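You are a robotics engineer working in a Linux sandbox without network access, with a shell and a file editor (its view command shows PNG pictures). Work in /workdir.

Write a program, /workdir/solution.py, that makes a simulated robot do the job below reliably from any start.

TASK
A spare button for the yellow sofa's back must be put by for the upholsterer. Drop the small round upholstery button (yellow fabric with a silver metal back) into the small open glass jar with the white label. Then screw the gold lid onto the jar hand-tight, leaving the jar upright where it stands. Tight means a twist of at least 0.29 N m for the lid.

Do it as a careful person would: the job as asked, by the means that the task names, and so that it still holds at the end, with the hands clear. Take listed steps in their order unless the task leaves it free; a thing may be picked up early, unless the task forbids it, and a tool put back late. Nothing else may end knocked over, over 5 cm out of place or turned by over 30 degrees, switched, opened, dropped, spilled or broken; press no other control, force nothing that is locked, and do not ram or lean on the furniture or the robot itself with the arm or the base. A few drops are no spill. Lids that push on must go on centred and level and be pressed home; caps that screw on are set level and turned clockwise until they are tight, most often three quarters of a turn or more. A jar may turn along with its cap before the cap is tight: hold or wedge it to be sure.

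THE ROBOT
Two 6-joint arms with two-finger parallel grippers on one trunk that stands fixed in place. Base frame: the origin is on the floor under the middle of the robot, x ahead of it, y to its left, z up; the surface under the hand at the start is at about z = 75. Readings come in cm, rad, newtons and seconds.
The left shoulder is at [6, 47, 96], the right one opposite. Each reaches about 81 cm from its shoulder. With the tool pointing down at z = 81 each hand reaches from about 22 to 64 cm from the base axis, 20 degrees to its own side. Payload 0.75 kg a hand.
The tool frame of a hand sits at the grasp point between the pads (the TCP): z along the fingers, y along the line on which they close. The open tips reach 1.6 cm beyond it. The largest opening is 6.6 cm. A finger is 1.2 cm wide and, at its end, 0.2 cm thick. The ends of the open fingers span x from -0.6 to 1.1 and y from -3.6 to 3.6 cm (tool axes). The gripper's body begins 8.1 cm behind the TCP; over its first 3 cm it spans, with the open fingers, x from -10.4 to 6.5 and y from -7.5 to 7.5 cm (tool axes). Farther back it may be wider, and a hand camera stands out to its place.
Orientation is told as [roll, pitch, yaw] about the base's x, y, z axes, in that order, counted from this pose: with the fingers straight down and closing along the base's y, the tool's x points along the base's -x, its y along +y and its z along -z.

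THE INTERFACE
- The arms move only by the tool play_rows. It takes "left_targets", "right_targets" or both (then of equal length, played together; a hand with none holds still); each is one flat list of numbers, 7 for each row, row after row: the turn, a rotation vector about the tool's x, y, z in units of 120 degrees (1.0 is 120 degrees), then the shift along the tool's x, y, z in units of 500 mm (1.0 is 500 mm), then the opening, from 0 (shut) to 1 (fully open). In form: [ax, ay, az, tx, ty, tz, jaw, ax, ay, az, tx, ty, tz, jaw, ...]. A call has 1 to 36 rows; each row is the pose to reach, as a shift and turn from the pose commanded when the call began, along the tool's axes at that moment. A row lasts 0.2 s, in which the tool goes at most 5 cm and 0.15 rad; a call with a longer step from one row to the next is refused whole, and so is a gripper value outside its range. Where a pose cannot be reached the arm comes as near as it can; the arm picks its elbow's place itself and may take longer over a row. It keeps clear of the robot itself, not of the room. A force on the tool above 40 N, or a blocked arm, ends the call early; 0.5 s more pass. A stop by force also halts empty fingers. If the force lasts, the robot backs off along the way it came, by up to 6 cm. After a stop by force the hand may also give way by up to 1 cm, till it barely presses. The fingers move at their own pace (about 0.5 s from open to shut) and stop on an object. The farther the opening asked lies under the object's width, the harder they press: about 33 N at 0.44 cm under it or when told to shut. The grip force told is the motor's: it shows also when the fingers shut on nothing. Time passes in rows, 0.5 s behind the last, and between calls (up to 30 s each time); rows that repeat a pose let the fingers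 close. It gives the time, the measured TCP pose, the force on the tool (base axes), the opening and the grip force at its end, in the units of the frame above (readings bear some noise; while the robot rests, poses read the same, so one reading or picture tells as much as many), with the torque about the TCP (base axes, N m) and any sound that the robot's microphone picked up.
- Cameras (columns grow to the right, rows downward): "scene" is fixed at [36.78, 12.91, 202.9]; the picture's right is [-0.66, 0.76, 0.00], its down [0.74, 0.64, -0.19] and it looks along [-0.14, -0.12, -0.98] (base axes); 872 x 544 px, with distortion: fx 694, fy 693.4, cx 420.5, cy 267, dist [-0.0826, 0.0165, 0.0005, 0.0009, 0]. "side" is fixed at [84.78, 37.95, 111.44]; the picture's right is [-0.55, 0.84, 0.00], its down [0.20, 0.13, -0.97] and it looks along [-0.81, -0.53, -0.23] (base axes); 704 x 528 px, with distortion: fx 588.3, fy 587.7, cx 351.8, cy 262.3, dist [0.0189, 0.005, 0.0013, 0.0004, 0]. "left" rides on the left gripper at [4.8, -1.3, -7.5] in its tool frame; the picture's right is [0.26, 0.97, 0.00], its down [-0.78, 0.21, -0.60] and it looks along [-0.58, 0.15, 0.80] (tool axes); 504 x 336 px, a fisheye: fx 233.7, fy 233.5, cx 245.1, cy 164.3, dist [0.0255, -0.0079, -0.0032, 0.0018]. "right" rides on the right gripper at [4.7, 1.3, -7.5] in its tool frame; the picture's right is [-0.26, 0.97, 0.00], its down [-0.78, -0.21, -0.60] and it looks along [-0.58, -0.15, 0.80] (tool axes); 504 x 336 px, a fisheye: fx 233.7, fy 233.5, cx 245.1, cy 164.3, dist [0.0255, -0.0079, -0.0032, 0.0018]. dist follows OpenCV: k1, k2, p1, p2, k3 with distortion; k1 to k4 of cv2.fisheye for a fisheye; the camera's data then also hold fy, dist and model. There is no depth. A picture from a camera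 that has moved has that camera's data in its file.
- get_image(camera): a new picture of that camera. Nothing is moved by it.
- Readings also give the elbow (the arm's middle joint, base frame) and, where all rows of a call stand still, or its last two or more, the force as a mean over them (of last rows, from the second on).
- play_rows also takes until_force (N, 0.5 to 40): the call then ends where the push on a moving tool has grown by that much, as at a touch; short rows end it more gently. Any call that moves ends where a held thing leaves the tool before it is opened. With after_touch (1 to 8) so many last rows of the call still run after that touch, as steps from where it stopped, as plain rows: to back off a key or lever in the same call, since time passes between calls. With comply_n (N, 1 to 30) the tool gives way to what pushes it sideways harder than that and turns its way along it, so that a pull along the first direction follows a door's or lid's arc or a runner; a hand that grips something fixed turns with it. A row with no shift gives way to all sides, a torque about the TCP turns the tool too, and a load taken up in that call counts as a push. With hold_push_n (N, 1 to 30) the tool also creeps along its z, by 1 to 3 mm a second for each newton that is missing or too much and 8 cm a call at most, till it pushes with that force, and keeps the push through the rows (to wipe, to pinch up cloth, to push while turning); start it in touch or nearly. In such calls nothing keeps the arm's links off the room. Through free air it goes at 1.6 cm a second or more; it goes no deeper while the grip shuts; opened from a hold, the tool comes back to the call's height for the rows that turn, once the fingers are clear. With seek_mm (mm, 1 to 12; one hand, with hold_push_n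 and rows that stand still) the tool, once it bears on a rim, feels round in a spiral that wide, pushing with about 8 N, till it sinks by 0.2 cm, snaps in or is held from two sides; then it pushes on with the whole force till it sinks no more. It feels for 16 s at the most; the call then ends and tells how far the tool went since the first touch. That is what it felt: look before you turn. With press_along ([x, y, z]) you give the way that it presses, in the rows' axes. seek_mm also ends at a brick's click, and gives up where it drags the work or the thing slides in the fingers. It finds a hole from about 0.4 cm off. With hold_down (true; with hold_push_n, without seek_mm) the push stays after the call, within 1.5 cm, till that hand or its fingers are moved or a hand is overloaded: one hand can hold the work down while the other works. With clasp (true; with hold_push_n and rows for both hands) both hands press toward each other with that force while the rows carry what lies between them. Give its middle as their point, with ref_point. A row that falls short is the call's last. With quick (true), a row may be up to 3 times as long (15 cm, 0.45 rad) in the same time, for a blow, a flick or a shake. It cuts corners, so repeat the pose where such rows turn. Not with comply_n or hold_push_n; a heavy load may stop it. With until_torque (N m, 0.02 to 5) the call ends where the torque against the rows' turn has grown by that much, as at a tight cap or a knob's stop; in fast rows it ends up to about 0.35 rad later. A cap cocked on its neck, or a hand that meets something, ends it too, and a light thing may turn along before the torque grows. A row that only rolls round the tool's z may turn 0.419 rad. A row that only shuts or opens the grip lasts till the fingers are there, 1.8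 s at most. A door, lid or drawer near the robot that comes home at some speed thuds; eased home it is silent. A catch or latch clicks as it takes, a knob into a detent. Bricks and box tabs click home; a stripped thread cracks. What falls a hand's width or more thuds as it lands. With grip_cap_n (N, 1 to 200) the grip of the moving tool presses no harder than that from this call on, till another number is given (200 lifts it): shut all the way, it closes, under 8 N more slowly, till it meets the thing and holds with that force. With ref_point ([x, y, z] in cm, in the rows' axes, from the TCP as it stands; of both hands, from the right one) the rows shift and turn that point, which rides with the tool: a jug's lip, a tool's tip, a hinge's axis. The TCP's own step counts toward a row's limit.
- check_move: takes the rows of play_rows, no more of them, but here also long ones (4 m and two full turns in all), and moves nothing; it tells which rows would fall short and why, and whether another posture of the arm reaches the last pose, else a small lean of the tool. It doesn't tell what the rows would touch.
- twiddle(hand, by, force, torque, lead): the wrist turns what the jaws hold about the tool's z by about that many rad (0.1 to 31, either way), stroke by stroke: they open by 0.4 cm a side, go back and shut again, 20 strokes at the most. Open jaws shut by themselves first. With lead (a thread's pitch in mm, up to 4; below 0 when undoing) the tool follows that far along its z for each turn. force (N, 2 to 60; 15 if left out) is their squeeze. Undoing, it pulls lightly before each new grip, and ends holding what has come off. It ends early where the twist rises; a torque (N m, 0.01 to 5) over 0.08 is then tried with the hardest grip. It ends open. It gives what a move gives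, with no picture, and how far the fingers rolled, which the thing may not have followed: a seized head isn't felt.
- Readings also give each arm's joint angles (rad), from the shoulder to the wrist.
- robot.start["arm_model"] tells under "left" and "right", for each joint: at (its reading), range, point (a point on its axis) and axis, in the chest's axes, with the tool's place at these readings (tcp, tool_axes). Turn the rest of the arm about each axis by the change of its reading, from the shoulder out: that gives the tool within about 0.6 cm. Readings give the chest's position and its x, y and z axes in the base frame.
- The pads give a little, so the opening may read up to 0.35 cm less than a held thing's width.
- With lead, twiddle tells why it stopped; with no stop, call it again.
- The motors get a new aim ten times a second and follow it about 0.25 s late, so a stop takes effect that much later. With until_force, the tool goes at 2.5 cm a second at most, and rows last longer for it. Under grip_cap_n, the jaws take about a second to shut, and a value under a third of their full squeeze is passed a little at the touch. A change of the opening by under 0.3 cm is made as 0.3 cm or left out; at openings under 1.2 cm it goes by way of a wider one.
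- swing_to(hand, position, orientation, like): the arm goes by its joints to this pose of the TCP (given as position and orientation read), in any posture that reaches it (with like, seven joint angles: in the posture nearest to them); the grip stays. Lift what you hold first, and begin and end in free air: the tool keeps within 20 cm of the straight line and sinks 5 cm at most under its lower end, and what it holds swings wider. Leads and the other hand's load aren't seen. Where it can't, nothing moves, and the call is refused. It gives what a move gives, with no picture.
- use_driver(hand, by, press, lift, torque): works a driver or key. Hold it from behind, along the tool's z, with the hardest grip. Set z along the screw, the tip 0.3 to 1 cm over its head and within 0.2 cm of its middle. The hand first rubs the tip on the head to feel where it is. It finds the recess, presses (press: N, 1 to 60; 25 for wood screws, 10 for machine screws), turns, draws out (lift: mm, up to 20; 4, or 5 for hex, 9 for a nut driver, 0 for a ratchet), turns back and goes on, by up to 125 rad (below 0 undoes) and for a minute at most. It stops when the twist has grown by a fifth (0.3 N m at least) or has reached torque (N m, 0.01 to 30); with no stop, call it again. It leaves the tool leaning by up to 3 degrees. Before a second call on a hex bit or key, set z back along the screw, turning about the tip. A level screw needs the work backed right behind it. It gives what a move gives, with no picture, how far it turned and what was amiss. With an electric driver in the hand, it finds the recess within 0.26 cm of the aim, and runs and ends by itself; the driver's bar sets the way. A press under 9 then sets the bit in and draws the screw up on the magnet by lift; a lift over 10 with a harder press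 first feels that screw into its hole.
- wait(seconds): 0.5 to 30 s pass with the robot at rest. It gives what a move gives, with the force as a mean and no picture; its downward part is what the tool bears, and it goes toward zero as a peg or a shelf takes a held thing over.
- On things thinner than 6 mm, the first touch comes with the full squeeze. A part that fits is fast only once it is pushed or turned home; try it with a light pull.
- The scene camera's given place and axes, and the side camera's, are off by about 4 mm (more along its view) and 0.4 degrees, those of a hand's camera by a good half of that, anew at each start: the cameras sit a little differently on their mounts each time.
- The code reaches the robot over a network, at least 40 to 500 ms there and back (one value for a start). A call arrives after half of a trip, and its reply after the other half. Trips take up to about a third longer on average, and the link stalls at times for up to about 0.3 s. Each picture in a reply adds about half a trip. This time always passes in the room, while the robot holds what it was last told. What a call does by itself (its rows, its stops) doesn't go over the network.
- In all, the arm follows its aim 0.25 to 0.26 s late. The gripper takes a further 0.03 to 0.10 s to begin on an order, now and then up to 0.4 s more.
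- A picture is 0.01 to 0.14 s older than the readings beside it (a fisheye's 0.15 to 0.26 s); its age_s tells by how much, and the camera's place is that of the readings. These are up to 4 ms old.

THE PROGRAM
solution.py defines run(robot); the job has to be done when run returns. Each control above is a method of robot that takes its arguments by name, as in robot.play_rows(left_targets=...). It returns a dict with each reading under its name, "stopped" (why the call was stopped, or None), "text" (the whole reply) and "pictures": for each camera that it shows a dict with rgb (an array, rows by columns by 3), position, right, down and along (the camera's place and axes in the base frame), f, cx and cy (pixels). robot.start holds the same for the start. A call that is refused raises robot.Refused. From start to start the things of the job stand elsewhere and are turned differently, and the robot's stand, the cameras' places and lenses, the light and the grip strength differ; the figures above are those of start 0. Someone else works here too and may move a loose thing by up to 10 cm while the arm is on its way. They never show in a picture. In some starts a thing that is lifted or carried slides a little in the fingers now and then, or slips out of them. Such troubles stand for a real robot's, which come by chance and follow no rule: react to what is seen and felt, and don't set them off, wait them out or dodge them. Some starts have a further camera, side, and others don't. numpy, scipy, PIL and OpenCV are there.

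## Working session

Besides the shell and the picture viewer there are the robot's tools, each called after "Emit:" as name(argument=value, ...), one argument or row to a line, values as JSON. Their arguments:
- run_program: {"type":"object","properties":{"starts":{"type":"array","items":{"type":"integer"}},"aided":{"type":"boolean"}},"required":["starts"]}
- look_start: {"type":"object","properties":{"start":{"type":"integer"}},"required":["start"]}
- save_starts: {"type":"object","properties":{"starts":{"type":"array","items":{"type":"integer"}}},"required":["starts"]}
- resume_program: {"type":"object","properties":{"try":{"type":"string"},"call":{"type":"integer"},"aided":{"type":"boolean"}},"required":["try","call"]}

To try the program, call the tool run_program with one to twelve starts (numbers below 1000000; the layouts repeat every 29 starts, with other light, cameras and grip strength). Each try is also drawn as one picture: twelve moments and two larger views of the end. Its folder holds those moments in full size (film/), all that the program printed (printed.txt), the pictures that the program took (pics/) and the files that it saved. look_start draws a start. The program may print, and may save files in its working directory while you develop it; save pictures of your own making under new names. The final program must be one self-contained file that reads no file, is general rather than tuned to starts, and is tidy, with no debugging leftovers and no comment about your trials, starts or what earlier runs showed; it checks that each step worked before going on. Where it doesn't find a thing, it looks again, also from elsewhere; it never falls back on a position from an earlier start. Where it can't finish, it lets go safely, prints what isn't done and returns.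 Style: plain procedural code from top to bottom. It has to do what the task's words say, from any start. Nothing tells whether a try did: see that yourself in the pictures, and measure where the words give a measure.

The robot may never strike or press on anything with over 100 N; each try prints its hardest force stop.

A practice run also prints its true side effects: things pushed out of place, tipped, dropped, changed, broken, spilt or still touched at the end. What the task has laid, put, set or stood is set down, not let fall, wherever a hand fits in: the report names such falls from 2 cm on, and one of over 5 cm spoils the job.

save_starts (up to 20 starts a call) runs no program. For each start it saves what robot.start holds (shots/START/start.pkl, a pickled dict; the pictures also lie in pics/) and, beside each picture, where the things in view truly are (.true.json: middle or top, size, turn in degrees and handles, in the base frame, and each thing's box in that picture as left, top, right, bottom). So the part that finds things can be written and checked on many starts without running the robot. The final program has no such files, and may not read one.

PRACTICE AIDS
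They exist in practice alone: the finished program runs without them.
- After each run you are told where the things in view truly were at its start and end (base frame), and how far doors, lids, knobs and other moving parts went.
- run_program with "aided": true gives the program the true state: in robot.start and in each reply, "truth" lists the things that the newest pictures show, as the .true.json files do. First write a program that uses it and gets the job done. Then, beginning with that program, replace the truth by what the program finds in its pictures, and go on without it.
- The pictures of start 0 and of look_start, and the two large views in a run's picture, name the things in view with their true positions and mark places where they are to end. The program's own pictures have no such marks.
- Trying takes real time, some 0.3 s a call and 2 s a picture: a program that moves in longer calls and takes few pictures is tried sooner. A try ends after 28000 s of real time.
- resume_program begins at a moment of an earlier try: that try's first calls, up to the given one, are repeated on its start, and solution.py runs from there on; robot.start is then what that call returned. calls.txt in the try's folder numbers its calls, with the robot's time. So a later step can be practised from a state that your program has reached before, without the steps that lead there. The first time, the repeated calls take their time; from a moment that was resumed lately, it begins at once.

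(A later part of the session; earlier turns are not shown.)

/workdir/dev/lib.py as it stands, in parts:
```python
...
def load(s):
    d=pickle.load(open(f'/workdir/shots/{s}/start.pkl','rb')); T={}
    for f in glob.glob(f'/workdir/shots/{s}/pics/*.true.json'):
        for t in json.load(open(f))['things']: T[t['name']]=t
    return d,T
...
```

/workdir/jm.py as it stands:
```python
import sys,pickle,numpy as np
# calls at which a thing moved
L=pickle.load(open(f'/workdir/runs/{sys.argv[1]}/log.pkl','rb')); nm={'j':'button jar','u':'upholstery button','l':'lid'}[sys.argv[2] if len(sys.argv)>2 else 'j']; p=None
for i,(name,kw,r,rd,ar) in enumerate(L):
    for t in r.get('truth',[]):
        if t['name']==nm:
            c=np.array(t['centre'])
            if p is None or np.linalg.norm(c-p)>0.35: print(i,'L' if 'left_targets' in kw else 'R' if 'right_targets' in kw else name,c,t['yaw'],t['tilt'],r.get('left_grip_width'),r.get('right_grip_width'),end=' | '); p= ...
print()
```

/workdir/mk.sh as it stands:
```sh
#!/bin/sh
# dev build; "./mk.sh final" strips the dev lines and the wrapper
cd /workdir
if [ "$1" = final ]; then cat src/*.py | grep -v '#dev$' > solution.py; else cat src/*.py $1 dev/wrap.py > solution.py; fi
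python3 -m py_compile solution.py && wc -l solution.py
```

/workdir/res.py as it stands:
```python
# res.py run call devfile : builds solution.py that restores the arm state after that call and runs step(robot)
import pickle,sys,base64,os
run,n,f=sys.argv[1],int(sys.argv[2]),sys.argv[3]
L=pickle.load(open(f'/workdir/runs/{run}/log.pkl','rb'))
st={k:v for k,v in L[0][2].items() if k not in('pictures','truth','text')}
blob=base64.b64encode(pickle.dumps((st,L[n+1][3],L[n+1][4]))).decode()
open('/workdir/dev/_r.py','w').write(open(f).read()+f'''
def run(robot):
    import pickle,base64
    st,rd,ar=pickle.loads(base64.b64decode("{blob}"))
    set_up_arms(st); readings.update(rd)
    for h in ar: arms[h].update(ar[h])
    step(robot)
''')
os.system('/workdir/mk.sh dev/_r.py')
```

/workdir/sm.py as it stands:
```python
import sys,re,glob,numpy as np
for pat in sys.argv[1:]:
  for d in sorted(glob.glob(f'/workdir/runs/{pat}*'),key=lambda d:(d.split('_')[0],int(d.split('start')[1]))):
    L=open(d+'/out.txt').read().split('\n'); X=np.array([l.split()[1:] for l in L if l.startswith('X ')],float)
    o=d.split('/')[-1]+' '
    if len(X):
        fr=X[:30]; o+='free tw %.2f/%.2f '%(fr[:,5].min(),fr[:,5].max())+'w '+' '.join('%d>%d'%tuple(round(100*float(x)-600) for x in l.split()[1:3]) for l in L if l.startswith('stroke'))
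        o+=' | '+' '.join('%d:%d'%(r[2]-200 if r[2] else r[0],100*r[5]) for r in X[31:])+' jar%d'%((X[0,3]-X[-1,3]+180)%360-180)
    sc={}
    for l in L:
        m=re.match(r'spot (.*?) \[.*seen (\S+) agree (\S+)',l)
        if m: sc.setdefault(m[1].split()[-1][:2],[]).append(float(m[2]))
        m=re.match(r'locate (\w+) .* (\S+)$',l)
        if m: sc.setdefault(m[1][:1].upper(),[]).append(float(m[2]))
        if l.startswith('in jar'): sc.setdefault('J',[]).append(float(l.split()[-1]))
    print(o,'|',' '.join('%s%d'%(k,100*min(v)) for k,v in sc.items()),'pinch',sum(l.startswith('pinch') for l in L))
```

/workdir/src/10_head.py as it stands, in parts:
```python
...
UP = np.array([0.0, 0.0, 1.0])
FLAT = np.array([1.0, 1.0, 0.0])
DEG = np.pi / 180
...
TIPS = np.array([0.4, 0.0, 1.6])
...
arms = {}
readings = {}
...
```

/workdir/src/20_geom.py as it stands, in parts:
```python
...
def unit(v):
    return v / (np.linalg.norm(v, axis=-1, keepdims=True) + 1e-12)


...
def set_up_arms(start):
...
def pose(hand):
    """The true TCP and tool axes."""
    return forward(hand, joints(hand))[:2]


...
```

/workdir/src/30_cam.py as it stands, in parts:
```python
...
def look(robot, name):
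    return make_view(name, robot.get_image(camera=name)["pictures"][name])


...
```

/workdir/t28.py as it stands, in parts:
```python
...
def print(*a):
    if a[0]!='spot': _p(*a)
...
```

Emit:
run_program(
  starts=[3,5,7,8,9,27],
  aided=true,
)

```text
start 3: the program ran to its end; ended at 282 s after 201 calls; force stops 2, the hardest at 40 N; side effects: none; picture: runs/022_start3/film.png
truly, at the start (base frame, cm): upholstery button middle [51.0, 7.5, 75.8], turned -62.0 degrees; button jar middle [36.6, 9.8, 79.6], turned 1.0 degrees; lid middle [40.0, -12.0, 75.7], turned -90.0 degrees; spare sofa leg middle [65.0, -6.0, 87.9], turned -86.0 degrees; fabric swatch middle [64.6, 12.9, 75.1], its own corners [[58.4, 19.7, 75.2], [57.8, 6.8, 75.1], [70.7, 6.1, 75.1], [71.3, 19.0, 75.1]], 100% lying open; fabric swatch middle [64.6, 28.9, 75.1], its own corners [[57.9, 35.3, 75.1], [58.3, 22.4, 75.1], [71.2, 22.6, 75.1], [70.8, 35.5, 75.1]], 100% lying open; spare corner block middle [65.0, -6.0, 76.9], turned -86.0 degrees; sewing drawer middle [52.0, 24.7, 63.7], slid to 0.0 (shut 0.0, open 32.0)
truly, at the end (base frame, cm): upholstery button middle [33.7, 13.7, 76.2], turned -51.0 degrees; button jar middle [34.3, 13.6, 79.6], turned 52.0 degrees; lid middle [34.3, 13.6, 83.9], turned -174.0 degrees; fabric swatch middle [64.6, 44.9, 75.1], its own corners [[58.6, 52.0, 75.1], [57.6, 39.0, 75.1], [70.5, 37.9, 75.1], [71.5, 50.8, 75.2]], 100% lying open; linen drawer middle [52.0, -51.8, 63.7], slid to 0.0 (shut 0.0, open 32.0); armrest cover middle [68.0, -33.4, 76.5], its own corners [[55.6, -17.7, 76.5], [55.7, -47.1, 76.5], [78.4, -48.1, 76.9], [78.4, -18.9, 76.6]], 100% lying open
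truly, parts that move: sewing drawer slides from 0 (shut) to 320 (open) mm: 0 at the start, 0 to 0 on the way, 0 at the end; dial turns from 0 (shut) to 355 (open) degrees: 0 at the start, 0 to 0 on the way, 0 at the end; linen drawer slides from 0 (shut) to 320 (open) mm: 0 at the start, 0 to 0 on the way, 0 at the end
!seat [-0.02 -0.04  1.49] [0.  0.  1.4]
!Trouble: the jar has slipped from the fingers
!Trouble: the left arm was stopped on its way
Not done: the lid is not screwed on tight

start 5: the program ran to its end; ended at 322 s after 236 calls; force stops 0; side effects: none; picture: runs/022_start5/film.png
truly, at the start (base frame, cm): upholstery button middle [50.2, 3.0, 75.8], turned -177.0 degrees; button jar middle [32.6, -7.9, 79.6], turned 152.0 degrees; lid middle [40.0, -17.0, 75.7], turned -90.0 degrees; spare sofa leg middle [65.0, -11.0, 87.9], turned -86.0 degrees; fabric swatch middle [64.6, 7.9, 75.1], its own corners [[58.4, 14.8, 75.2], [57.8, 1.8, 75.1], [70.7, 1.1, 75.1], [71.3, 14.1, 75.1]], 100% lying open; fabric swatch middle [64.6, 23.9, 75.1], its own corners [[57.9, 30.3, 75.1], [58.3, 17.4, 75.1], [71.2, 17.6, 75.1], [70.8, 30.5, 75.1]], 100% lying open
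truly, at the end (base frame, cm): upholstery button middle [32.2, -8.7, 76.2], turned 136.0 degrees; button jar middle [32.4, -9.3, 79.6], turned 154.0 degrees; lid middle [32.4, -9.3, 83.9], turned 40.0 degrees; fabric swatch middle [64.6, 39.9, 75.1], its own corners [[58.6, 47.0, 75.1], [57.6, 34.1, 75.1], [70.5, 32.9, 75.1], [71.5, 45.8, 75.2]], 100% lying open
truly, parts that move: dial turns from 0 (shut) to 355 (open) degrees: 0 at the start, 0 to 0 on the way, 0 at the end; sticky lint roll turns from 0 (shut) to 360 (open) degrees: -0 at the start, -0 to -0 on the way, -0 at the end
!Trouble: the button does not show where it should
!seat [-0.07  0.04  1.49] [0.1 0.  1.4]
!tight 265.0 [0.02 0.1  0.15 0.36 0.39 0.38]

start 7: the program ran to its end; ended at 358 s after 269 calls; force stops 0; side effects: none; picture: runs/022_start7/film.png
truly, at the start (base frame, cm): upholstery button middle [44.0, 8.0, 75.8], turned 134.0 degrees; button jar middle [31.8, 7.0, 79.6], turned -86.0 degrees; lid middle [40.0, -12.0, 75.7], turned -90.0 degrees; spare sofa leg middle [65.0, -6.0, 87.9], turned -86.0 degrees; spare corner block middle [65.0, -6.0, 76.9], turned -86.0 degrees
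truly, at the end (base frame, cm): upholstery button middle [30.0, 6.9, 76.2], turned 74.0 degrees; button jar middle [29.4, 6.7, 79.6], turned -113.0 degrees; lid middle [29.4, 6.7, 83.9], turned 78.0 degrees
truly, parts that move: dial turns from 0 (shut) to 355 (open) degrees: 0 at the start, 0 to 0 on the way, 0 at the end; sewing drawer slides from 0 (shut) to 320 (open) mm: 0 at the start, 0 to 0 on the way, 0 at the end
!Trouble: the button is not where it was seen
!seat [0.11 0.23 2.3 ] [0.1 0.2 2.2]
!seat [0.1  0.15 2.28] [0.1 0.2 2.2]
!seat [-0.19 -0.11  1.52] [-0.1  0.1  1.4]
!tight 267.0 [0.02 0.03 0.28 0.41 0.42 0.46]

start 8: the program ran to its end; ended at 377 s after 277 calls; force stops 0; side effects: none; picture: runs/022_start8/film.png
truly, at the start (base frame, cm): upholstery button middle [32.2, 17.4, 75.8], turned 145.0 degrees; button jar middle [52.5, 3.8, 79.6], turned 114.0 degrees; lid middle [40.0, -12.0, 75.7], turned -90.0 degrees; spare sofa leg middle [65.0, -6.0, 87.9], turned -86.0 degrees
truly, at the end (base frame, cm): upholstery button middle [52.3, 1.9, 76.2], turned -176.0 degrees; button jar middle [52.4, 1.6, 79.6], turned 99.0 degrees; fabric swatch middle [64.6, 44.9, 75.1], its own corners [[58.6, 52.0, 75.1], [57.6, 39.0, 75.1], [70.5, 37.9, 75.1], [71.5, 50.8, 75.2]], 100% lying open
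truly, parts that move: sewing drawer slides from 0 (shut) to 320 (open) mm: 0 at the start, 0 to 0 on the way, 0 at the end; dial turns from 0 (shut) to 355 (open) degrees: 0 at the start, 0 to 0 on the way, 0 at the end; sticky lint roll turns from 0 (shut) to 360 (open) degrees: -0 at the start, -0 to -0 on the way, -0 at the end
!Trouble: the button does not show where it should
!seat [0.01 0.02 1.49] [0.  0.  1.4]
!tight 269.0 [0.07 0.17 0.27 0.32 0.46 0.66]

start 9: the program ran to its end; ended at 336 s after 244 calls; force stops 0; side effects: none; picture: runs/022_start9/film.png
truly, at the start (base frame, cm): upholstery button middle [30.4, -2.2, 75.8], turned 75.0 degrees; button jar middle [45.7, -8.4, 79.6], turned -80.0 degrees; lid middle [35.0, -17.0, 75.7], turned -90.0 degrees; spare sofa leg middle [60.0, -11.0, 87.9], turned -86.0 degrees; fabric swatch middle [59.6, 7.9, 75.1], its own corners [[53.4, 14.7, 75.2], [52.8, 1.8, 75.1], [65.7, 1.1, 75.1], [66.3, 14.0, 75.1]], 100% lying open
truly, at the end (base frame, cm): upholstery button middle [44.8, -9.2, 76.2], turned 14.0 degrees; button jar middle [45.2, -8.9, 79.6], turned -78.0 degrees; lid middle [45.2, -8.9, 83.9], turned 14.0 degrees; fabric swatch middle [59.6, 39.9, 75.1], its own corners [[53.6, 47.0, 75.1], [52.6, 34.0, 75.1], [65.5, 32.9, 75.1], [66.5, 45.8, 75.2]], 100% lying open; armrest cover middle [63.0, -38.4, 76.5], its own corners [[50.6, -22.7, 76.5], [50.7, -52.1, 76.5], [73.4, -53.1, 76.9], [73.4, -23.9, 76.6]], 100% lying open; pressing board middle [62.8, -38.0, 75.7], turned -90.0 degrees; fabric swatch middle [59.6, 55.9, 75.1], its own corners [[52.8, 62.2, 75.1], [53.4, 49.3, 75.1], [66.3, 49.7, 75.1], [65.7, 62.6, 75.1]], 100% lying open
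truly, parts that move: dial turns from 0 (shut) to 355 (open) degrees: 0 at the start, 0 to 0 on the way, 0 at the end
!Trouble: the button is not in the fingers
!seat [0.01 0.09 1.57] [0.  0.1 1.4]
!tight 271.0 [-0.02  0.16  0.22  0.46  0.51  0.72]

start 27: the program ran to its end; ended at 316 s after 216 calls; force stops 0; side effects: none; picture: runs/022_start27/film.png
truly, at the start (base frame, cm): upholstery button middle [22.8, 1.4, 75.8], turned -135.0 degrees; button jar middle [42.8, 0.0, 79.6], turned 179.0 degrees; spare sofa leg middle [55.0, -11.0, 87.9], turned -86.0 degrees; fabric swatch middle [54.6, 7.9, 75.1], its own corners [[48.4, 14.7, 75.2], [47.8, 1.8, 75.1], [60.7, 1.1, 75.1], [61.3, 14.1, 75.1]], 100% lying open; lid middle [30.0, -17.0, 75.7], turned -90.0 degrees; fabric swatch middle [54.6, 23.9, 75.1], its own corners [[47.9, 30.3, 75.1], [48.3, 17.4, 75.1], [61.2, 17.6, 75.1], [60.8, 30.5, 75.1]], 100% lying open; spare corner block middle [55.0, -11.0, 76.9], turned -86.0 degrees
truly, at the end (base frame, cm): upholstery button middle [42.5, -0.6, 76.2], turned -42.0 degrees; button jar middle [42.6, -0.8, 79.6], turned 180.0 degrees; fabric swatch middle [54.6, 39.9, 75.1], its own corners [[48.6, 47.0, 75.1], [47.6, 34.0, 75.1], [60.5, 32.9, 75.1], [61.5, 45.8, 75.2]], 100% lying open; armrest cover middle [58.0, -38.4, 76.5], its own corners [[45.6, -22.7, 76.5], [45.7, -52.1, 76.5], [68.4, -53.1, 76.9], [68.4, -23.9, 76.6]], 100% lying open; pressing board middle [57.8, -38.0, 75.7], turned -90.0 degrees; fabric swatch middle [54.6, 55.9, 75.1], its own corners [[47.8, 62.2, 75.1], [48.4, 49.3, 75.1], [61.3, 49.7, 75.1], [60.7, 62.6, 75.1]], 100% lying open; fabric swatch middle [54.6, 23.9, 75.1], its own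 corners [[47.9, 30.3, 75.1], [48.3, 17.4, 75.1], [61.2, 17.6, 75.1], [60.8, 30.5, 75.1]], 100% lying open; spare sofa leg middle [55.0, -11.0, 87.9], turned -86.0 degrees; sticky lint roll middle [66.3, 45.0, 77.6], turned to -0.0 degrees (shut 0.0, open 360.0)
truly, parts that move: sticky lint roll turns from 0 (shut) to 360 (open) degrees: -0 at the start, -0 to -0 on the way, -0 at the end; dial turns from 0 (shut) to 355 (open) degrees: 0 at the start, 0 to 0 on the way, 0 at the end
!seat [-0.08 -0.03  1.46] [0.  0.  1.4]
!tight 270.0 [-0.06  0.11  0.22  0.4   0.5   0.61]
```

```bash
cd /workdir && python3 sm.py 022; grep -h -E "^(touch|in jar)" runs/022*/out.txt | cut -c1-60 | paste - - - ; python3 jm.py 022_start3;  python3 jm.py 022_start7; python3 jm.py 022_start8; python3 show.py 022_start3 172 210 T | sed 's/ u\[[^]]*\]y[^ ]*//' | cut -c1-230
```

```text
022_start3 free tw -0.26/0.04 w 50>50 52>52 52>50 |  jar0 | R91 B96 ri64 bu93 J44 L100 ab78 be91 to88 pinch 1
022_start5 free tw -0.16/0.11 w 54>54 51>51 55>54 53>53 54>44 | 38:2 44:10 51:15 56:36 61:39 65:38 jar4 | R82 B97 ri63 bu16 J42 L100 ab98 be95 to91 pinch 1
022_start7 free tw -0.28/0.09 w 55>53 53>52 52>52 52>50 53>39 | 37:2 44:3 51:28 59:41 63:42 67:46 jar7 | R84 B98 ri64 bu100 J45 L100 ab85 be96 to91 pinch 4
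022_start8 free tw -0.19/0.07 w 53>53 53>53 53>53 53>53 53>37 53>50 | 38:2 43:7 51:17 57:27 61:32 67:46 70:66 jar12 | R60 B87 ri56 bu7 J39 L84 ab72 be98 to94 pinch 2
022_start9 free tw -0.15/0.08 w 53>53 53>53 53>53 53>53 53>53 | 41:-2 47:16 55:22 61:46 68:51 71:72 jar0 | R93 B100 ri60 bu96 J87 L100 ab99 be99 to94 pinch 1
022_start27 free tw -0.28/0.09 w 55>55 55>55 55>55 55>55 55>53 | 39:-6 46:11 53:22 59:40 66:50 70:61 jar4 | R93 B100 ri61 bu91 J13 L100 ab90 be98 to87 pinch 1
touch 0.018483429143842045 [-0.05  0.17 -0.27]	in jar left 0.26065007 0.13776119	in jar scene 0.49956614 0.89256257
in jar scene 0.49054685 0.8900423	touch 0.1021625100984096 [-0.09  0.03 -0.29]	in jar left 0.35712045 0.44169152
in jar scene 0.50415266 0.8965986	in jar scene 0.5011045 0.8948153	touch 0.049408178290605065 [ 0.06 -0.08 -0.21]
in jar left 0.38113552 0.42913064	in jar scene 0.38850135 0.9348969	in jar scene 0.39515817 0.9354886
touch 0.06538985895922167 [-0.12 -0.03 -0.26]	in jar left 0.40193304 0.45047438	in jar scene 0.67611045 0.9273972
in jar scene 0.6787827 0.9355214	touch 0.06323196965989553 [-0.18  0.01 -0.25]	in jar left 0.39297268 0.39677238
in jar scene 0.6483185 0.7548512	in jar scene 0.67114854 0.7758275	touch 0.03798801619005587 [-0.02 -0.07 -0.32]
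touch -0.01939150717224436 [-0.04 -0.   -0.17]	in jar right 0.6319124 0.8755434	in jar scene 0.61135405 0.96014744
0 start [36.6  9.8 79.6] 1.0 0 6.6 6.6 | 140 R [36.3  9.6 79.7] -2.0 1 6.52 5.6 | 194 L [35.8 10.4 79.8] 10.0 4 6.6 5.68 | 195 L [34.  13.  82.3] 52.0 11 6.6 5.68 | 198 L [34.  12.8 82. ] 52.0 10 6.6 5.68 | 199 R [34.3 13.6 79.6] 52.0 0 6.6 6.6 | 
0 start [31.8  7.  79.6] -86.0 0 6.61 6.61 | 100 L [31.5  6.8 79.7] -92.0 0 6.61 5.6 | 105 L [31.   6.6 79.7] -98.0 0 6.57 5.6 | 110 L [30.5  6.6 79.7] -102.0 1 6.57 5.6 | 115 L [30.2  6.8 79.7] -104.0 1 6.61 5.6 | 156 L [29.8  6.7 79.7] -105.0 1 6.61 5.6 | 254 R [29.4  6.7 79.6] -112.0 0 6.39 5.63 | 
0 start [52.5  3.8 79.6] 114.0 0 6.59 6.59 | 107 L [52.5  3.4 79.7] 117.0 0 6.43 5.63 | 138 L [52.4  3.  79.7] 111.0 0 6.53 5.63 | 188 L [52.3  2.6 79.6] 109.0 0 6.53 5.6 | 241 R [52.1  2.3 79.7] 107.0 1 6.5 5.66 | 247 L [52.2  1.8 79.6] 102.0 0 6.59 5.66 | 
#172 r1 p[35.1 10.2 85.18] F-2,-9,-2 T[0.22 -0.02 0.07]
#173 r5 p[34.99 10.23 87.4] F2,7,-8 T[0.28 -0.14 0.16]
#174 r13 p[35.83 8.32 87.21] F-13,-18,1 T[0.16 -0.35 -0.17] j[36.3 9.7 79.7]y-2t1
#175 pic right lid's top [34.72 9.76 84.16] d [0.1 -0.1 0.] tilt [-0.1 -0.11] seen 0.94 agree 0.57
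votes [0.1 0.07]
#176 r5 p[35.97 9.39 86.5] F-13,-20,0 T[0.33 -0.14 -0.16]
#177 r4 p[35.84 9.55 85.46] F2,4,6 T[-0.36 0.17 0.21]
#178 r3 p[35.73 9.48 84.87] F3,5,4 T[-0.37 0.17 0.18]
#179 r1 p[35.78 9.46 84.85] F-8,-12,2 T[0.21 -0.11 -0.04] w5.68 g33 j[36.2 9.7 79.7]y-2t1 l[36.2 9.6 84.0]y-179t1
#180 r2 p[35.85 9.46 84.8] F7,12,17 T[-0.24 0.45 0.17] w5.68 g33
#181 l1 p[36.18 9.24 80.64] F9,-5,-3 T[-0.13 0.21 -0.3]
#182 l6 p[35.26 8.44 80.86] F18,-9,-11 T[0.04 0.33 -0.33] j[36.2 9.7 79.7]y-2t0
#183 l1 p[35.29 8.4 80.87] F20,-11,-12 T[0.04 0.55 -0.38] w6.24 g5 j[36.2 9.7 79.7]y-2t1 l[36.1 9.7 84.0]y-179t1
#184 l1 p[35.28 8.4 80.85] F-4,0,0 T[0.12 0.03 -0.01] w6.2 g6 l[36.2 9.6 84.0]y-179t1
#185 l1 p[35.28 8.41 80.86] F-4,3,0 T[0.19 -0.3 0.22] j[36.2 9.6 79.7]y-3t0 l[36.2 9.6 84.0]y-179t0
#186 l11 p[34.94 7.87 80.7] F26,-8,-14 T[-0.24 0.79 -0.2] j[36.2 9.6 79.7]y-2t0 l[36.1 9.6 84.0]y-179t0
#187 l1 p[34.92 7.84 80.71] F17,-3,-14 T[-0.2 0.66 0.11] w6.36 g8 j[36.1 9.6 79.7]y-2t1 l[36.1 9.6 84.0]y-179t1
#188 l1 p[34.9 7.87 80.66] F3,-2,-0 T[0.07 0.46 -0.25] w6.24 g5 j[36.1 9.6 79.7]y-2t0
#189 l1 p[34.9 7.88 80.65] F4,-2,-1 T[-0.01 0.09 -0.12] l[36.1 9.6 84.0]y-179t0
#190 l11 p[34.0 6.98 80.57] F-12,11,5 T[-0.23 0.09 0.37]
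#191 l1 p[34.02 6.97 80.56] F-13,13,6 T[-0.05 -0.08 0.52] w6.12 g0
#192 l1 p[34.01 6.99 80.54] F-4,1,0 T[-0.07 -0.02 0.16] w6.1 g0
!Trouble: the jar has slipped from the fingers
#193 l1 p[34.02 7.0 80.55] F-4,1,0 T[0.14 -0.31 0.26] j[36.1 9.6 79.7]y-3t0
#194 l9 p[35.03 8.99 82.02] F2,2,2 T[-0.06 0.18 0.16] j[35.8 10.4 79.8]y10t4 l[35.6 10.2 84.1]y-177t4 stopped in row 6 (left hand): the force on the tool passed its limit at 40 N 
#195 l25 p[35.08 14.04 88.02] F-16,7,2 T[0.13 -0.18 0.06] j[34.0 13.0 82.3]y52t11 l[33.7 12.2 86.6]y-173t11 stopped in row 8 (left hand): the force on the tool passed its limit at 40 N 
!Trouble: the left arm was stopped on its way
#196 l1 p[35.07 13.96 88.0] F-13,7,3 T[0.15 -0.12 0.03] j[34.0 12.9 82.3]y52t11 l[33.8 12.1 86.5]y-173t11
#197 l5 p[37.56 15.76 91.96] F-4,-0,-9 T[-0.15 -0.29 0.28] j[34.0 12.9 82.2]y52t10 l[33.8 12.1 86.4]y-173t11
#198 l21 p[30.55 41.54 103.1] F13,-3,6 T[0.0 0.4 -0.03] j[34.0 12.8 82.0]y52t10 l[33.8 12.0 86.3]y-173t10
#199 r1 p[33.27 11.78 86.94] F-0,-1,2 T[0.09 0.07 -0.09] j[34.3 13.6 79.6]y52t0 l[34.3 13.6 83.9]y-174t0
#200 r6 p[30.35 11.62 97.1] F10,22,-2 T[0.35 -0.1 -0.18]
#201 r23 p[32.37 -42.46 102.31] F12,3,3 T[0.17 -0.4 -0.03]
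Not done: the lid is not screwed on tight
```

```bash
cd /workdir && python3 show.py 022_start3 108 124 l | sed 's/ u\[[^]]*\]y[^ ]*//' | grep -E "^#[0-9]+ l|pinch" | cut -c1-230; python3 show.py 022_start3 138 143 l | sed 's/ u\[[^]]*\]y[^ ]*//' | grep -E "^#[0-9]+ l|pinch" | cut -c1-230; python3 show.py 022_start3 181 192 l | sed 's/ u\[[^]]*\]y[^ ]*//' | grep lag | cut -c1-230; cat > dev/e20.py <<'E'
def step(robot):
    look(robot,'left'); look(robot,'right')
E
python3 res.py 022_start3 190 dev/e20.py; sed -n 188,193p runs/022_start3/calls.txt | cut -c1-100
```

```text
#111 l1 p[37.98 10.94 80.32] F10,-4,-2 T-0.27
#112 l6 p[37.21 10.19 80.42] F20,-8,-12 T-0.26 l[36.3 9.7 84.2]y1t1 lag [-0.77 -1.88 0.28 -0.42 -0.18 -0.14] miss [-0.57 -0.56 0.07]
#113 l1 p[37.2 10.18 80.43] F4,-1,-3 T0.14 w6.5 g30
#114 l1 p[37.19 10.18 80.42] F-5,2,-0 T0.17 w6.5 g30 lag [-0.11 -0.16 -0. -0. 0.08 0.03] miss [-0.01 -0. -0.01]
#182 l6 p[35.26 8.44 80.86] F18,-9,-11 T-0.33 j[36.2 9.7 79.7]y-2t0 lag [-0.94 -1.96 0.56 -0.41 -0.61 -0.52] miss [-0.7 -0.62 0.19]
#184 l1 p[35.28 8.4 80.85] F-4,0,0 T-0.01 w6.2 g6 l[36.2 9.6 84.0]y-179t1 lag [-0.12 -0.22 0.11 0.06 -0.01 -0.2] miss [-0.01 -0. -0.02]
#186 l11 p[34.94 7.87 80.7] F26,-8,-14 T-0.2 j[36.2 9.6 79.7]y-2t0 l[36.1 9.6 84.0]y-179t0 lag [0.29 -2.15 0.42 -0.47 0.09 -1.1] miss [0.19 -0.01 -0.15]
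#188 l1 p[34.9 7.87 80.66] F3,-2,-0 T-0.25 w6.24 g5 j[36.1 9.6 79.7]y-2t0 lag [-0.12 -0.2 0.06 0.15 0.04 -0.58] miss [-0.02 0.03 -0.05]
#190 l11 p[34.0 6.98 80.57] F-12,11,5 T0.37 lag [-0.59 0.61 -0.52 -0.6 0.05 -0.33] miss [-0.39 -0.38 -0.09]
#192 l1 p[34.01 6.99 80.54] F-4,1,0 T0.16 w6.1 g0 lag [-0.12 -0.28 0.24 0.19 -0.15 -0.19] miss [-0.01 0.02 -0.02]
1010 solution.py
188 255.8 s play_rows
189 257.2 s play_rows
190 260.0 s play_rows
191 260.8 s play_rows
192 261.6 s play_rows
193 262.6 s play_rows
```

Emit:
resume_program(
  try="022_start3",
  call=190,
  aided=true,
)

```text
start 3: the program ran to its end; ended at 260 s after 2 calls; force stops 0; side effects: button jar/cap is still touched; picture: runs/023_start3/film.png
truly, at the start (base frame, cm): upholstery button middle [51.0, 7.5, 75.8], turned -62.0 degrees; button jar middle [36.6, 9.8, 79.6], turned 1.0 degrees; lid middle [40.0, -12.0, 75.7], turned -90.0 degrees; spare sofa leg middle [65.0, -6.0, 87.9], turned -86.0 degrees; fabric swatch middle [64.6, 12.9, 75.1], its own corners [[58.4, 19.7, 75.2], [57.8, 6.8, 75.1], [70.7, 6.1, 75.1], [71.3, 19.0, 75.1]], 100% lying open; fabric swatch middle [64.6, 28.9, 75.1], its own corners [[57.9, 35.3, 75.1], [58.3, 22.4, 75.1], [71.2, 22.6, 75.1], [70.8, 35.5, 75.1]], 100% lying open; spare corner block middle [65.0, -6.0, 76.9], turned -86.0 degrees; sewing drawer middle [52.0, 24.7, 63.7], slid to 0.0 (shut 0.0, open 32.0)
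truly, at the end (base frame, cm): upholstery button middle [36.0, 9.8, 76.2], turned -106.0 degrees; button jar middle [36.1, 9.6, 79.7], turned -2.0 degrees; lid middle [36.1, 9.6, 84.0], turned -179.0 degrees; sewing drawer middle [52.0, 24.7, 63.7], slid to 0.0 (shut 0.0, open 32.0); fabric swatch middle [64.6, 12.9, 75.1], its own corners [[58.4, 19.7, 75.2], [57.8, 6.8, 75.1], [70.7, 6.1, 75.1], [71.3, 19.0, 75.1]], 100% lying open; spare sofa leg middle [65.0, -6.0, 87.9], turned -86.0 degrees; spare corner block middle [65.0, -6.0, 76.9], turned -86.0 degrees; fabric swatch middle [64.6, 28.9, 75.1], its own corners [[57.9, 35.3, 75.1], [58.3, 22.4, 75.1], [71.2, 22.6, 75.1], [70.8, 35.5, 75.1]], 100% lying open
truly, parts that move: sewing drawer slides from 0 (shut) to 320 (open) mm: 0 at the start, 0 to 0 on the way, 0 at the end; dial turns from 0 (shut) to 355 (open) degrees: 0 at the start, 0 to 0 on the way, 0 at the end; linen drawer slides from 0 (shut) to 320 (open) mm: 0 at the start, 0 to 0 on the way, 0 at the end
```

```bash
cd /workdir && python3 - <<'E'
import cv2,glob,numpy as np
F=sorted(glob.glob('runs/023_start3/pics/*.png')); print(F)
G=sorted(glob.glob('runs/022_start3/pics/*left.png'))[-1]
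cv2.imwrite('v/a.png',np.hstack([cv2.resize(cv2.imread(f)[0:260,90:440],None,fx=1.6,fy=1.6,interpolation=cv2.INTER_CUBIC) for f in [G]+F[-2:]]))
E
```

```text
['runs/023_start3/pics/223_left.png', 'runs/023_start3/pics/224_right.png']
```

View /workdir/v/a.png

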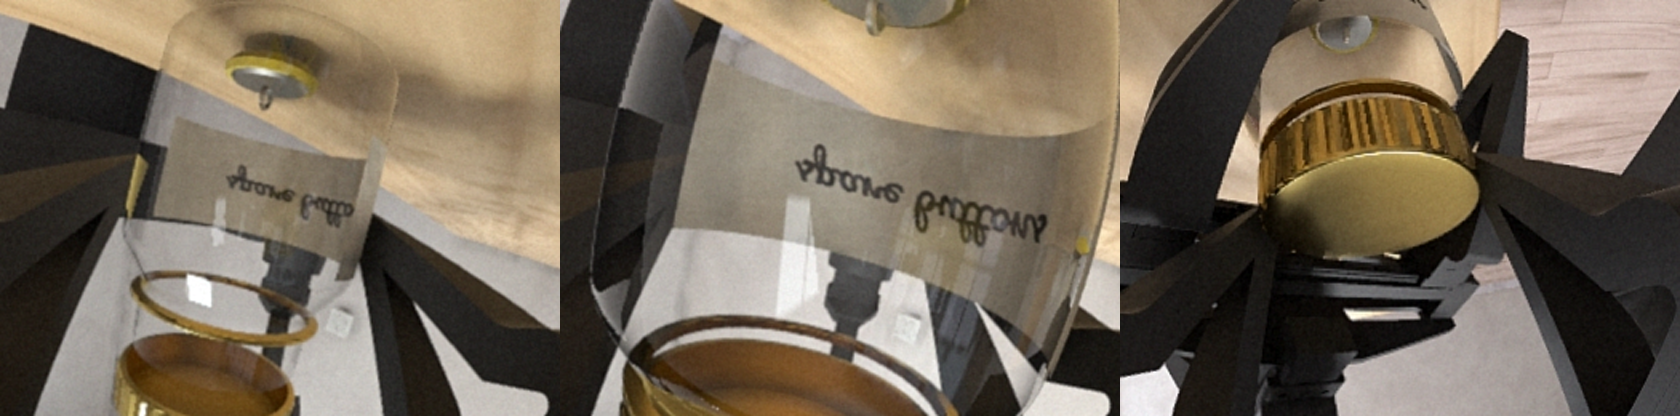

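```bash
cd /workdir && cat > t42.py <<'E'
exec(open('dev/lib.py').read())
import re
for d in sorted(sum([glob.glob(f'runs/{p}*') for p in sys.argv[1:]],[])):
    L=pickle.load(open(d+'/log.pkl','rb')); set_up_arms(L[0][2]); T={}; rings={}; n=0; pins=[]
    for l in open(d+'/out.txt'):
        m=re.match(r'  #(\d+)',l)
        if m: n=int(m[1])
        m=re.match(r'spot ring \[(.*?)\]',l)
        if m: rings[n]=np.array(m[1].split(),float)
        if l.startswith('pinch'): pins.append(n)
    if not pins: continue
    h=L[pins[0]][1]['camera']; o=d[5:]+':'; last=None
    for t in L[pins[0]][2]['truth']:
        if t['name']=='button jar': off=(rings[pins[0]]-t['centre'])*FLAT
    arms[h].update(L[pins[0]+1][4][h])
    for i,(name,kw,r,rd,ar) in enumerate(L):
        T.update({x['name']:x for x in r.get('truth',[])})
        if i<pins[0]-3 or h+'_targets' not in kw: continue
        readings.update(r); p,a=pose(h); j=np.array(T['button jar']['centre'])+off; out=unit(a[:,2]*FLAT)
        dlt=j-p-a@TIPS; yaw=(T['button jar']['yaw']-np.arctan2(a[1,1],a[0,1])/DEG)%90
        jaw=kw[h+'_targets'][6]
        if (jaw<1 and last==1) or last is None: o+=' [s%.1f y%.1f a%d w%.2f]'%(dlt@out,dlt@np.cross(UP,out),yaw,r[h+'_grip_width'])
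        last=jaw
    print(o)
E
python3 t42.py 020 021 022
```

```text
020_start1: [s2.3 y0.0 a6 w6.60] [s0.9 y-0.2 a89 w6.33] [s0.5 y-0.1 a89 w6.55] [s0.5 y-0.2 a0 w6.55] [s0.5 y-0.2 a0 w6.55] [s0.5 y-0.2 a89 w6.58] [s0.5 y-0.1 a89 w6.58] [s0.6 y-0.1 a86 w6.55]
020_start6: [s2.4 y-0.1 a35 w6.58] [s0.6 y-0.1 a34 w6.39] [s0.3 y-0.1 a33 w6.53] [s0.4 y-0.1 a34 w6.53] [s0.4 y-0.1 a33 w6.53] [s0.4 y-0.1 a33 w6.53] [s0.3 y-0.1 a33 w6.53] [s0.4 y-0.0 a27 w6.53]
021_start0: [s2.4 y0.1 a7 w6.60] [s0.6 y0.1 a9 w6.47] [s0.4 y0.0 a9 w6.54] [s0.3 y0.1 a9 w6.54] [s0.2 y0.1 a9 w6.55] [s0.3 y0.1 a9 w6.54] [s0.2 y0.1 a9 w6.55]
021_start2: [s2.3 y0.0 a24 w6.59] [s0.9 y-0.2 a28 w6.26] [s0.3 y-0.3 a28 w6.54] [s0.3 y-0.3 a29 w6.54] [s0.4 y-0.2 a29 w6.54] [s0.4 y-0.2 a29 w6.54] [s0.4 y-0.3 a29 w6.54] [s0.4 y-0.3 a25 w6.54]
021_start3: [s2.6 y-0.0 a45 w6.58] [s3.4 y-0.2 a61 w0.00] [s0.5 y-0.1 a58 w6.40] [s0.3 y-0.1 a58 w6.52] [s0.2 y-0.1 a58 w6.52] [s0.2 y-0.1 a59 w6.52] [s0.2 y-0.1 a59 w6.52] [s0.2 y-0.1 a59 w6.52] [s0.7 y-0.1 a58 w6.34]
021_start4: [s2.3 y-0.0 a26 w6.60] [s0.7 y0.1 a30 w6.49] [s0.7 y0.0 a30 w6.53] [s0.7 y0.0 a30 w6.54] [s0.7 y0.1 a29 w6.53] [s0.6 y0.1 a29 w6.54] [s0.6 y0.1 a29 w6.53]
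021_start5: [s2.3 y0.2 a81 w6.57] [s0.6 y0.2 a85 w6.47] [s0.4 y0.1 a88 w6.55] [s0.4 y0.1 a0 w6.55] [s0.5 y0.1 a0 w6.54] [s0.4 y0.1 a87 w6.55] [s0.4 y0.1 a87 w6.57] [s0.5 y0.2 a87 w6.54]
021_start7: [s2.4 y-0.0 a52 w6.61] [s2.8 y0.2 a51 w0.00]
021_start8: [s2.3 y0.0 a37 w6.56] [s1.4 y0.1 a53 w6.11] [s0.8 y0.2 a60 w6.37] [s0.5 y0.2 a60 w6.53] [s0.5 y0.2 a60 w6.53]
022_start27: [s0.7 y0.2 a21 w6.61] [s0.7 y0.2 a21 w6.50] [s0.3 y0.1 a21 w6.55]
022_start3: [s0.5 y-0.0 a44 w6.56] [s0.5 y-0.1 a44 w6.50] [s-0.6 y-0.0 a43 w6.50] [s-1.8 y0.0 a43 w6.50] [s-3.0 y-0.1 a43 w6.24] [s-3.6 y-0.2 a41 w6.36] [s-4.8 y-0.2 a43 w6.12]
022_start5: [s0.7 y0.1 a82 w6.60] [s0.9 y0.1 a85 w6.41] [s0.5 y0.1 a88 w6.54] [s0.5 y0.1 a88 w6.54] [s0.5 y0.0 a88 w6.54]
022_start7: [s0.9 y-0.2 a45 w6.61] [s1.2 y-0.2 a44 w6.16] [s0.9 y-0.3 a37 w6.26] [s0.7 y-0.3 a35 w6.35] [s0.5 y-0.3 a34 w6.41] [s0.3 y-0.3 a32 w6.53] [s0.2 y-0.3 a32 w6.53]
022_start8: [s1.0 y0.1 a41 w6.56] [s1.0 y0.1 a40 w6.43] [s0.7 y0.1 a34 w6.50] [s0.5 y0.1 a34 w6.53] [s0.5 y0.1 a33 w6.53] [s0.5 y0.1 a32 w6.53] [s0.5 y0.1 a32 w6.53] [s0.5 y0.2 a25 w6.53]
022_start9: [s0.7 y0.1 a7 w6.60] [s0.7 y0.1 a5 w6.45] [s0.6 y0.0 a5 w6.53]
```

```bash
cd /workdir && for r in 3 5 7 8 9 27; do python3 show.py 022_start$r 0 90 | grep -B1 -A3 "^touch" | grep -v "^touch" | cut -c1-130; done; python3 show.py 022_start7 110 155 | grep -E "hover|seat|pic" | cut -c1-150
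```

```text
#23 l3 p[50.74 7.29 77.06] F-1,2,8 T0.03 w4.4 g0
#24 l1 p[50.6 7.07 77.03] F-0,-2,6 T0.12 w2.5 g7 u[50.9 7.3 75.8]y-63t0
#25 l5 p[50.24 7.47 77.9] F3,-3,-8 T-0.04 w2.46 g5 u[50.5 7.7 76.7]y-63t1
#26 l9 p[48.72 8.09 92.3] F-0,1,-10 T-0.04 w2.46 g5 u[49.0 8.3 91.1]y-63t1
#37 l3 p[52.35 8.64 76.93] F-4,2,9 T-0.04 w4.39 g0
#38 l1 p[52.04 8.25 76.93] F-6,1,8 T-0.06 w2.44 g7 u[51.8 8.0 75.8]y154t0
#39 l5 p[51.93 8.43 78.44] F-0,0,-9 T0.0 w2.42 g7 u[51.7 8.3 77.4]y154t0
#40 l9 p[50.78 9.62 92.68] F-2,2,-9 T0.06 w2.42 g6 u[50.7 9.6 91.6]y155t0
#39 l3 p[48.42 3.23 76.83] F-2,3,8 T-0.03 w4.39 g0
#40 l1 p[48.6 3.45 76.82] F-5,4,7 T-0.08 w2.65 g5 u[49.2 3.9 75.8]y133t0
#41 l5 p[48.29 3.88 77.43] F3,-2,-8 T0.02 w2.47 g6 u[48.8 4.3 76.5]y133t1
#42 l9 p[47.06 5.24 92.13] F-2,0,-8 T-0.02 w2.47 g6 u[47.4 5.4 91.1]y133t1
#38 l3 p[40.23 14.52 76.78] F-4,4,9 T0.06 w4.42 g0
#39 l1 p[40.18 14.52 76.78] F4,-1,10 T-0.19 w2.72 g4 u[40.3 14.4 75.9]y154t0
#40 l5 p[40.02 14.6 78.67] F1,-0,-9 T0.2 w2.46 g6 u[40.1 14.4 77.8]y154t1
#41 l8 p[39.81 16.65 92.02] F3,-4,-7 T-0.07 w2.46 g5 u[39.9 16.5 91.2]y154t1
#22 r3 p[30.25 -1.81 77.18] F-5,-8,7 T-0.09 w4.39 g0
#23 r1 p[30.74 -2.07 77.17] F1,-8,7 T-0.04 w2.51 g5 u[30.9 -2.5 75.9]y72t1
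#24 r5 p[30.72 -2.13 79.07] F2,2,-9 T-0.04 w2.41 g7 u[30.9 -2.5 77.7]y72t1
#25 r9 p[29.74 -3.08 92.71] F-0,-2,-10 T-0.01 w2.5 g1 u[29.9 -3.4 91.3]y73t12
--
#50 r3 p[26.24 -2.81 77.12] F-6,-9,7 T-0.08 w4.49 g0
#51 r1 p[26.28 -2.69 77.1] F-4,-7,6 T0.11 w2.56 g8 u[26.5 -3.2 75.9]y123t1
#52 r5 p[26.29 -2.91 78.5] F-2,-3,-9 T-0.12 w2.47 g6 u[26.5 -3.5 77.2]y123t2
#53 r9 p[27.07 -3.41 92.71] F-1,-1,-10 T-0.11 w2.47 g5 u[27.3 -3.9 91.4]y123t2
#25 l3 p[22.9 1.47 76.89] F3,-6,10 T-0.19 w4.41 g0
#26 l1 p[23.11 1.4 76.87] F2,-7,7 T-0.06 w2.58 g6 u[22.8 1.4 75.9]y-135t1
#27 l5 p[23.17 1.64 78.59] F10,-15,-8 T0.26 w2.44 g6 u[22.9 1.6 77.6]y-135t0
#28 l8 p[25.75 2.57 91.76] F-2,2,-8 T0.16 w2.44 g7 u[25.3 2.4 90.8]y-135t0
#113 pic left ring [29.29 6.68 82.81] d [0.59 0.43 -0.21] tilt [-1.33 -0.07] seen 1.00 agree 0.62
#118 pic left ring [28.96 6.87 82.8] d [0.17 -0.05 -0.01] tilt [-1.5 -0.09] seen 0.98 agree 0.63
#123 pic left ring [28.91 6.8 82.81] d [-0.05 -0.08 0.01] tilt [-1.68 -0.18] seen 0.95 agree 0.60 lid from below [29.02 6.65 87.74] d [0.05 0.15 0.13]
hover 4.8 [0.11 -0.15 4.94] [0. -0.3 4.9]
#125 pic left ring [28.9 6.79 82.82] d [-0.01 -0.01 0.01] tilt [-1.69 -0.21] seen 0.94 agree 0.60 lid from below [28.85 6.63 86.75] d [0.2 -0.11 0.07]
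hover 4.0 [-0.05 -0.16 3.94] [-0.1 -0.2 3.9]
#127 pic left ring [28.88 6.76 82.82] d [-0.02 -0.03 0.01] tilt [-1.77 -0.25] seen 0.94 agree 0.60 lid from below [28.91 6.76 86.34] d [0.25 0.3 -0.26
hover 3.4 [0.04 -0. 3.51] [0. 0. 3.5]
!seat [0.11 0.23 2.3] [0.1 0.2 2.2]
#135 pic left ring [28.92 6.79 82.8] d [0.04 0.03 -0.03] tilt [-1.61 -0.15] seen 0.95 agree 0.60 lid from below [28.88 6.78 87.54] d [-0.01 -0.06 0.27
hover 4.8 [-0.03 -0.01 4.74] [0. 0. 4.7]
#137 pic left ring [28.92 6.79 82.8] d [0. 0. -0.] tilt [-1.58 -0.14] seen 0.94 agree 0.60 lid from below [28.78 6.73 86.62] d [0.21 -0.23 -0.01] tilt
hover 4.0 [-0.14 -0.06 3.82] [-0.1 -0.1 3.7]
#139 pic left ring [28.91 6.79 82.8] d [-0.01 -0.01 0.01] tilt [-1.64 -0.13] seen 0.94 agree 0.60 lid from below [28.82 6.81 86.16] d [0.51 0.53 -0.49
hover 3.4 [-0.09 0.03 3.36] [-0.1 0. 3.3]
!seat [0.1 0.15 2.28] [0.1 0.2 2.2]
#144 pic left ring [28.9 6.79 82.8] d [-0.01 0. -0.] tilt [-1.6 -0.2] seen 0.94 agree 0.61 lid from below [28.97 6.72 87.52] d [0.04 -0.03 -0.01] tilt
hover 4.8 [0.07 -0.07 4.72] [0.1 -0.1 4.7]
#146 pic left ring [28.9 6.79 82.8] d [0. 0. 0.] tilt [-1.58 -0.21] seen 0.95 agree 0.61 lid from below [28.91 6.7 86.51] d [0.45 0.53 -0.46] tilt [-0
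hover 4.0 [0.01 -0.09 3.71] [0. -0.1 3.6]
#148 pic left ring [28.91 6.8 82.79] d [0.01 0.01 -0.01] tilt [-1.57 -0.16] seen 0.94 agree 0.61 lid from below [28.94 6.83 86.19] d [0.49 0.53 -0.5] 
hover 3.4 [0.03 0.03 3.4] [0. 0. 3.3]
!seat [-0.19 -0.11 1.52] [-0.1 0.1 1.4]
#153 pic right lid's top [29.56 6.62 84.21] d [0.13 -0.1 0.11] tilt [-0.64 0.72] seen 0.94 agree 0.58
```

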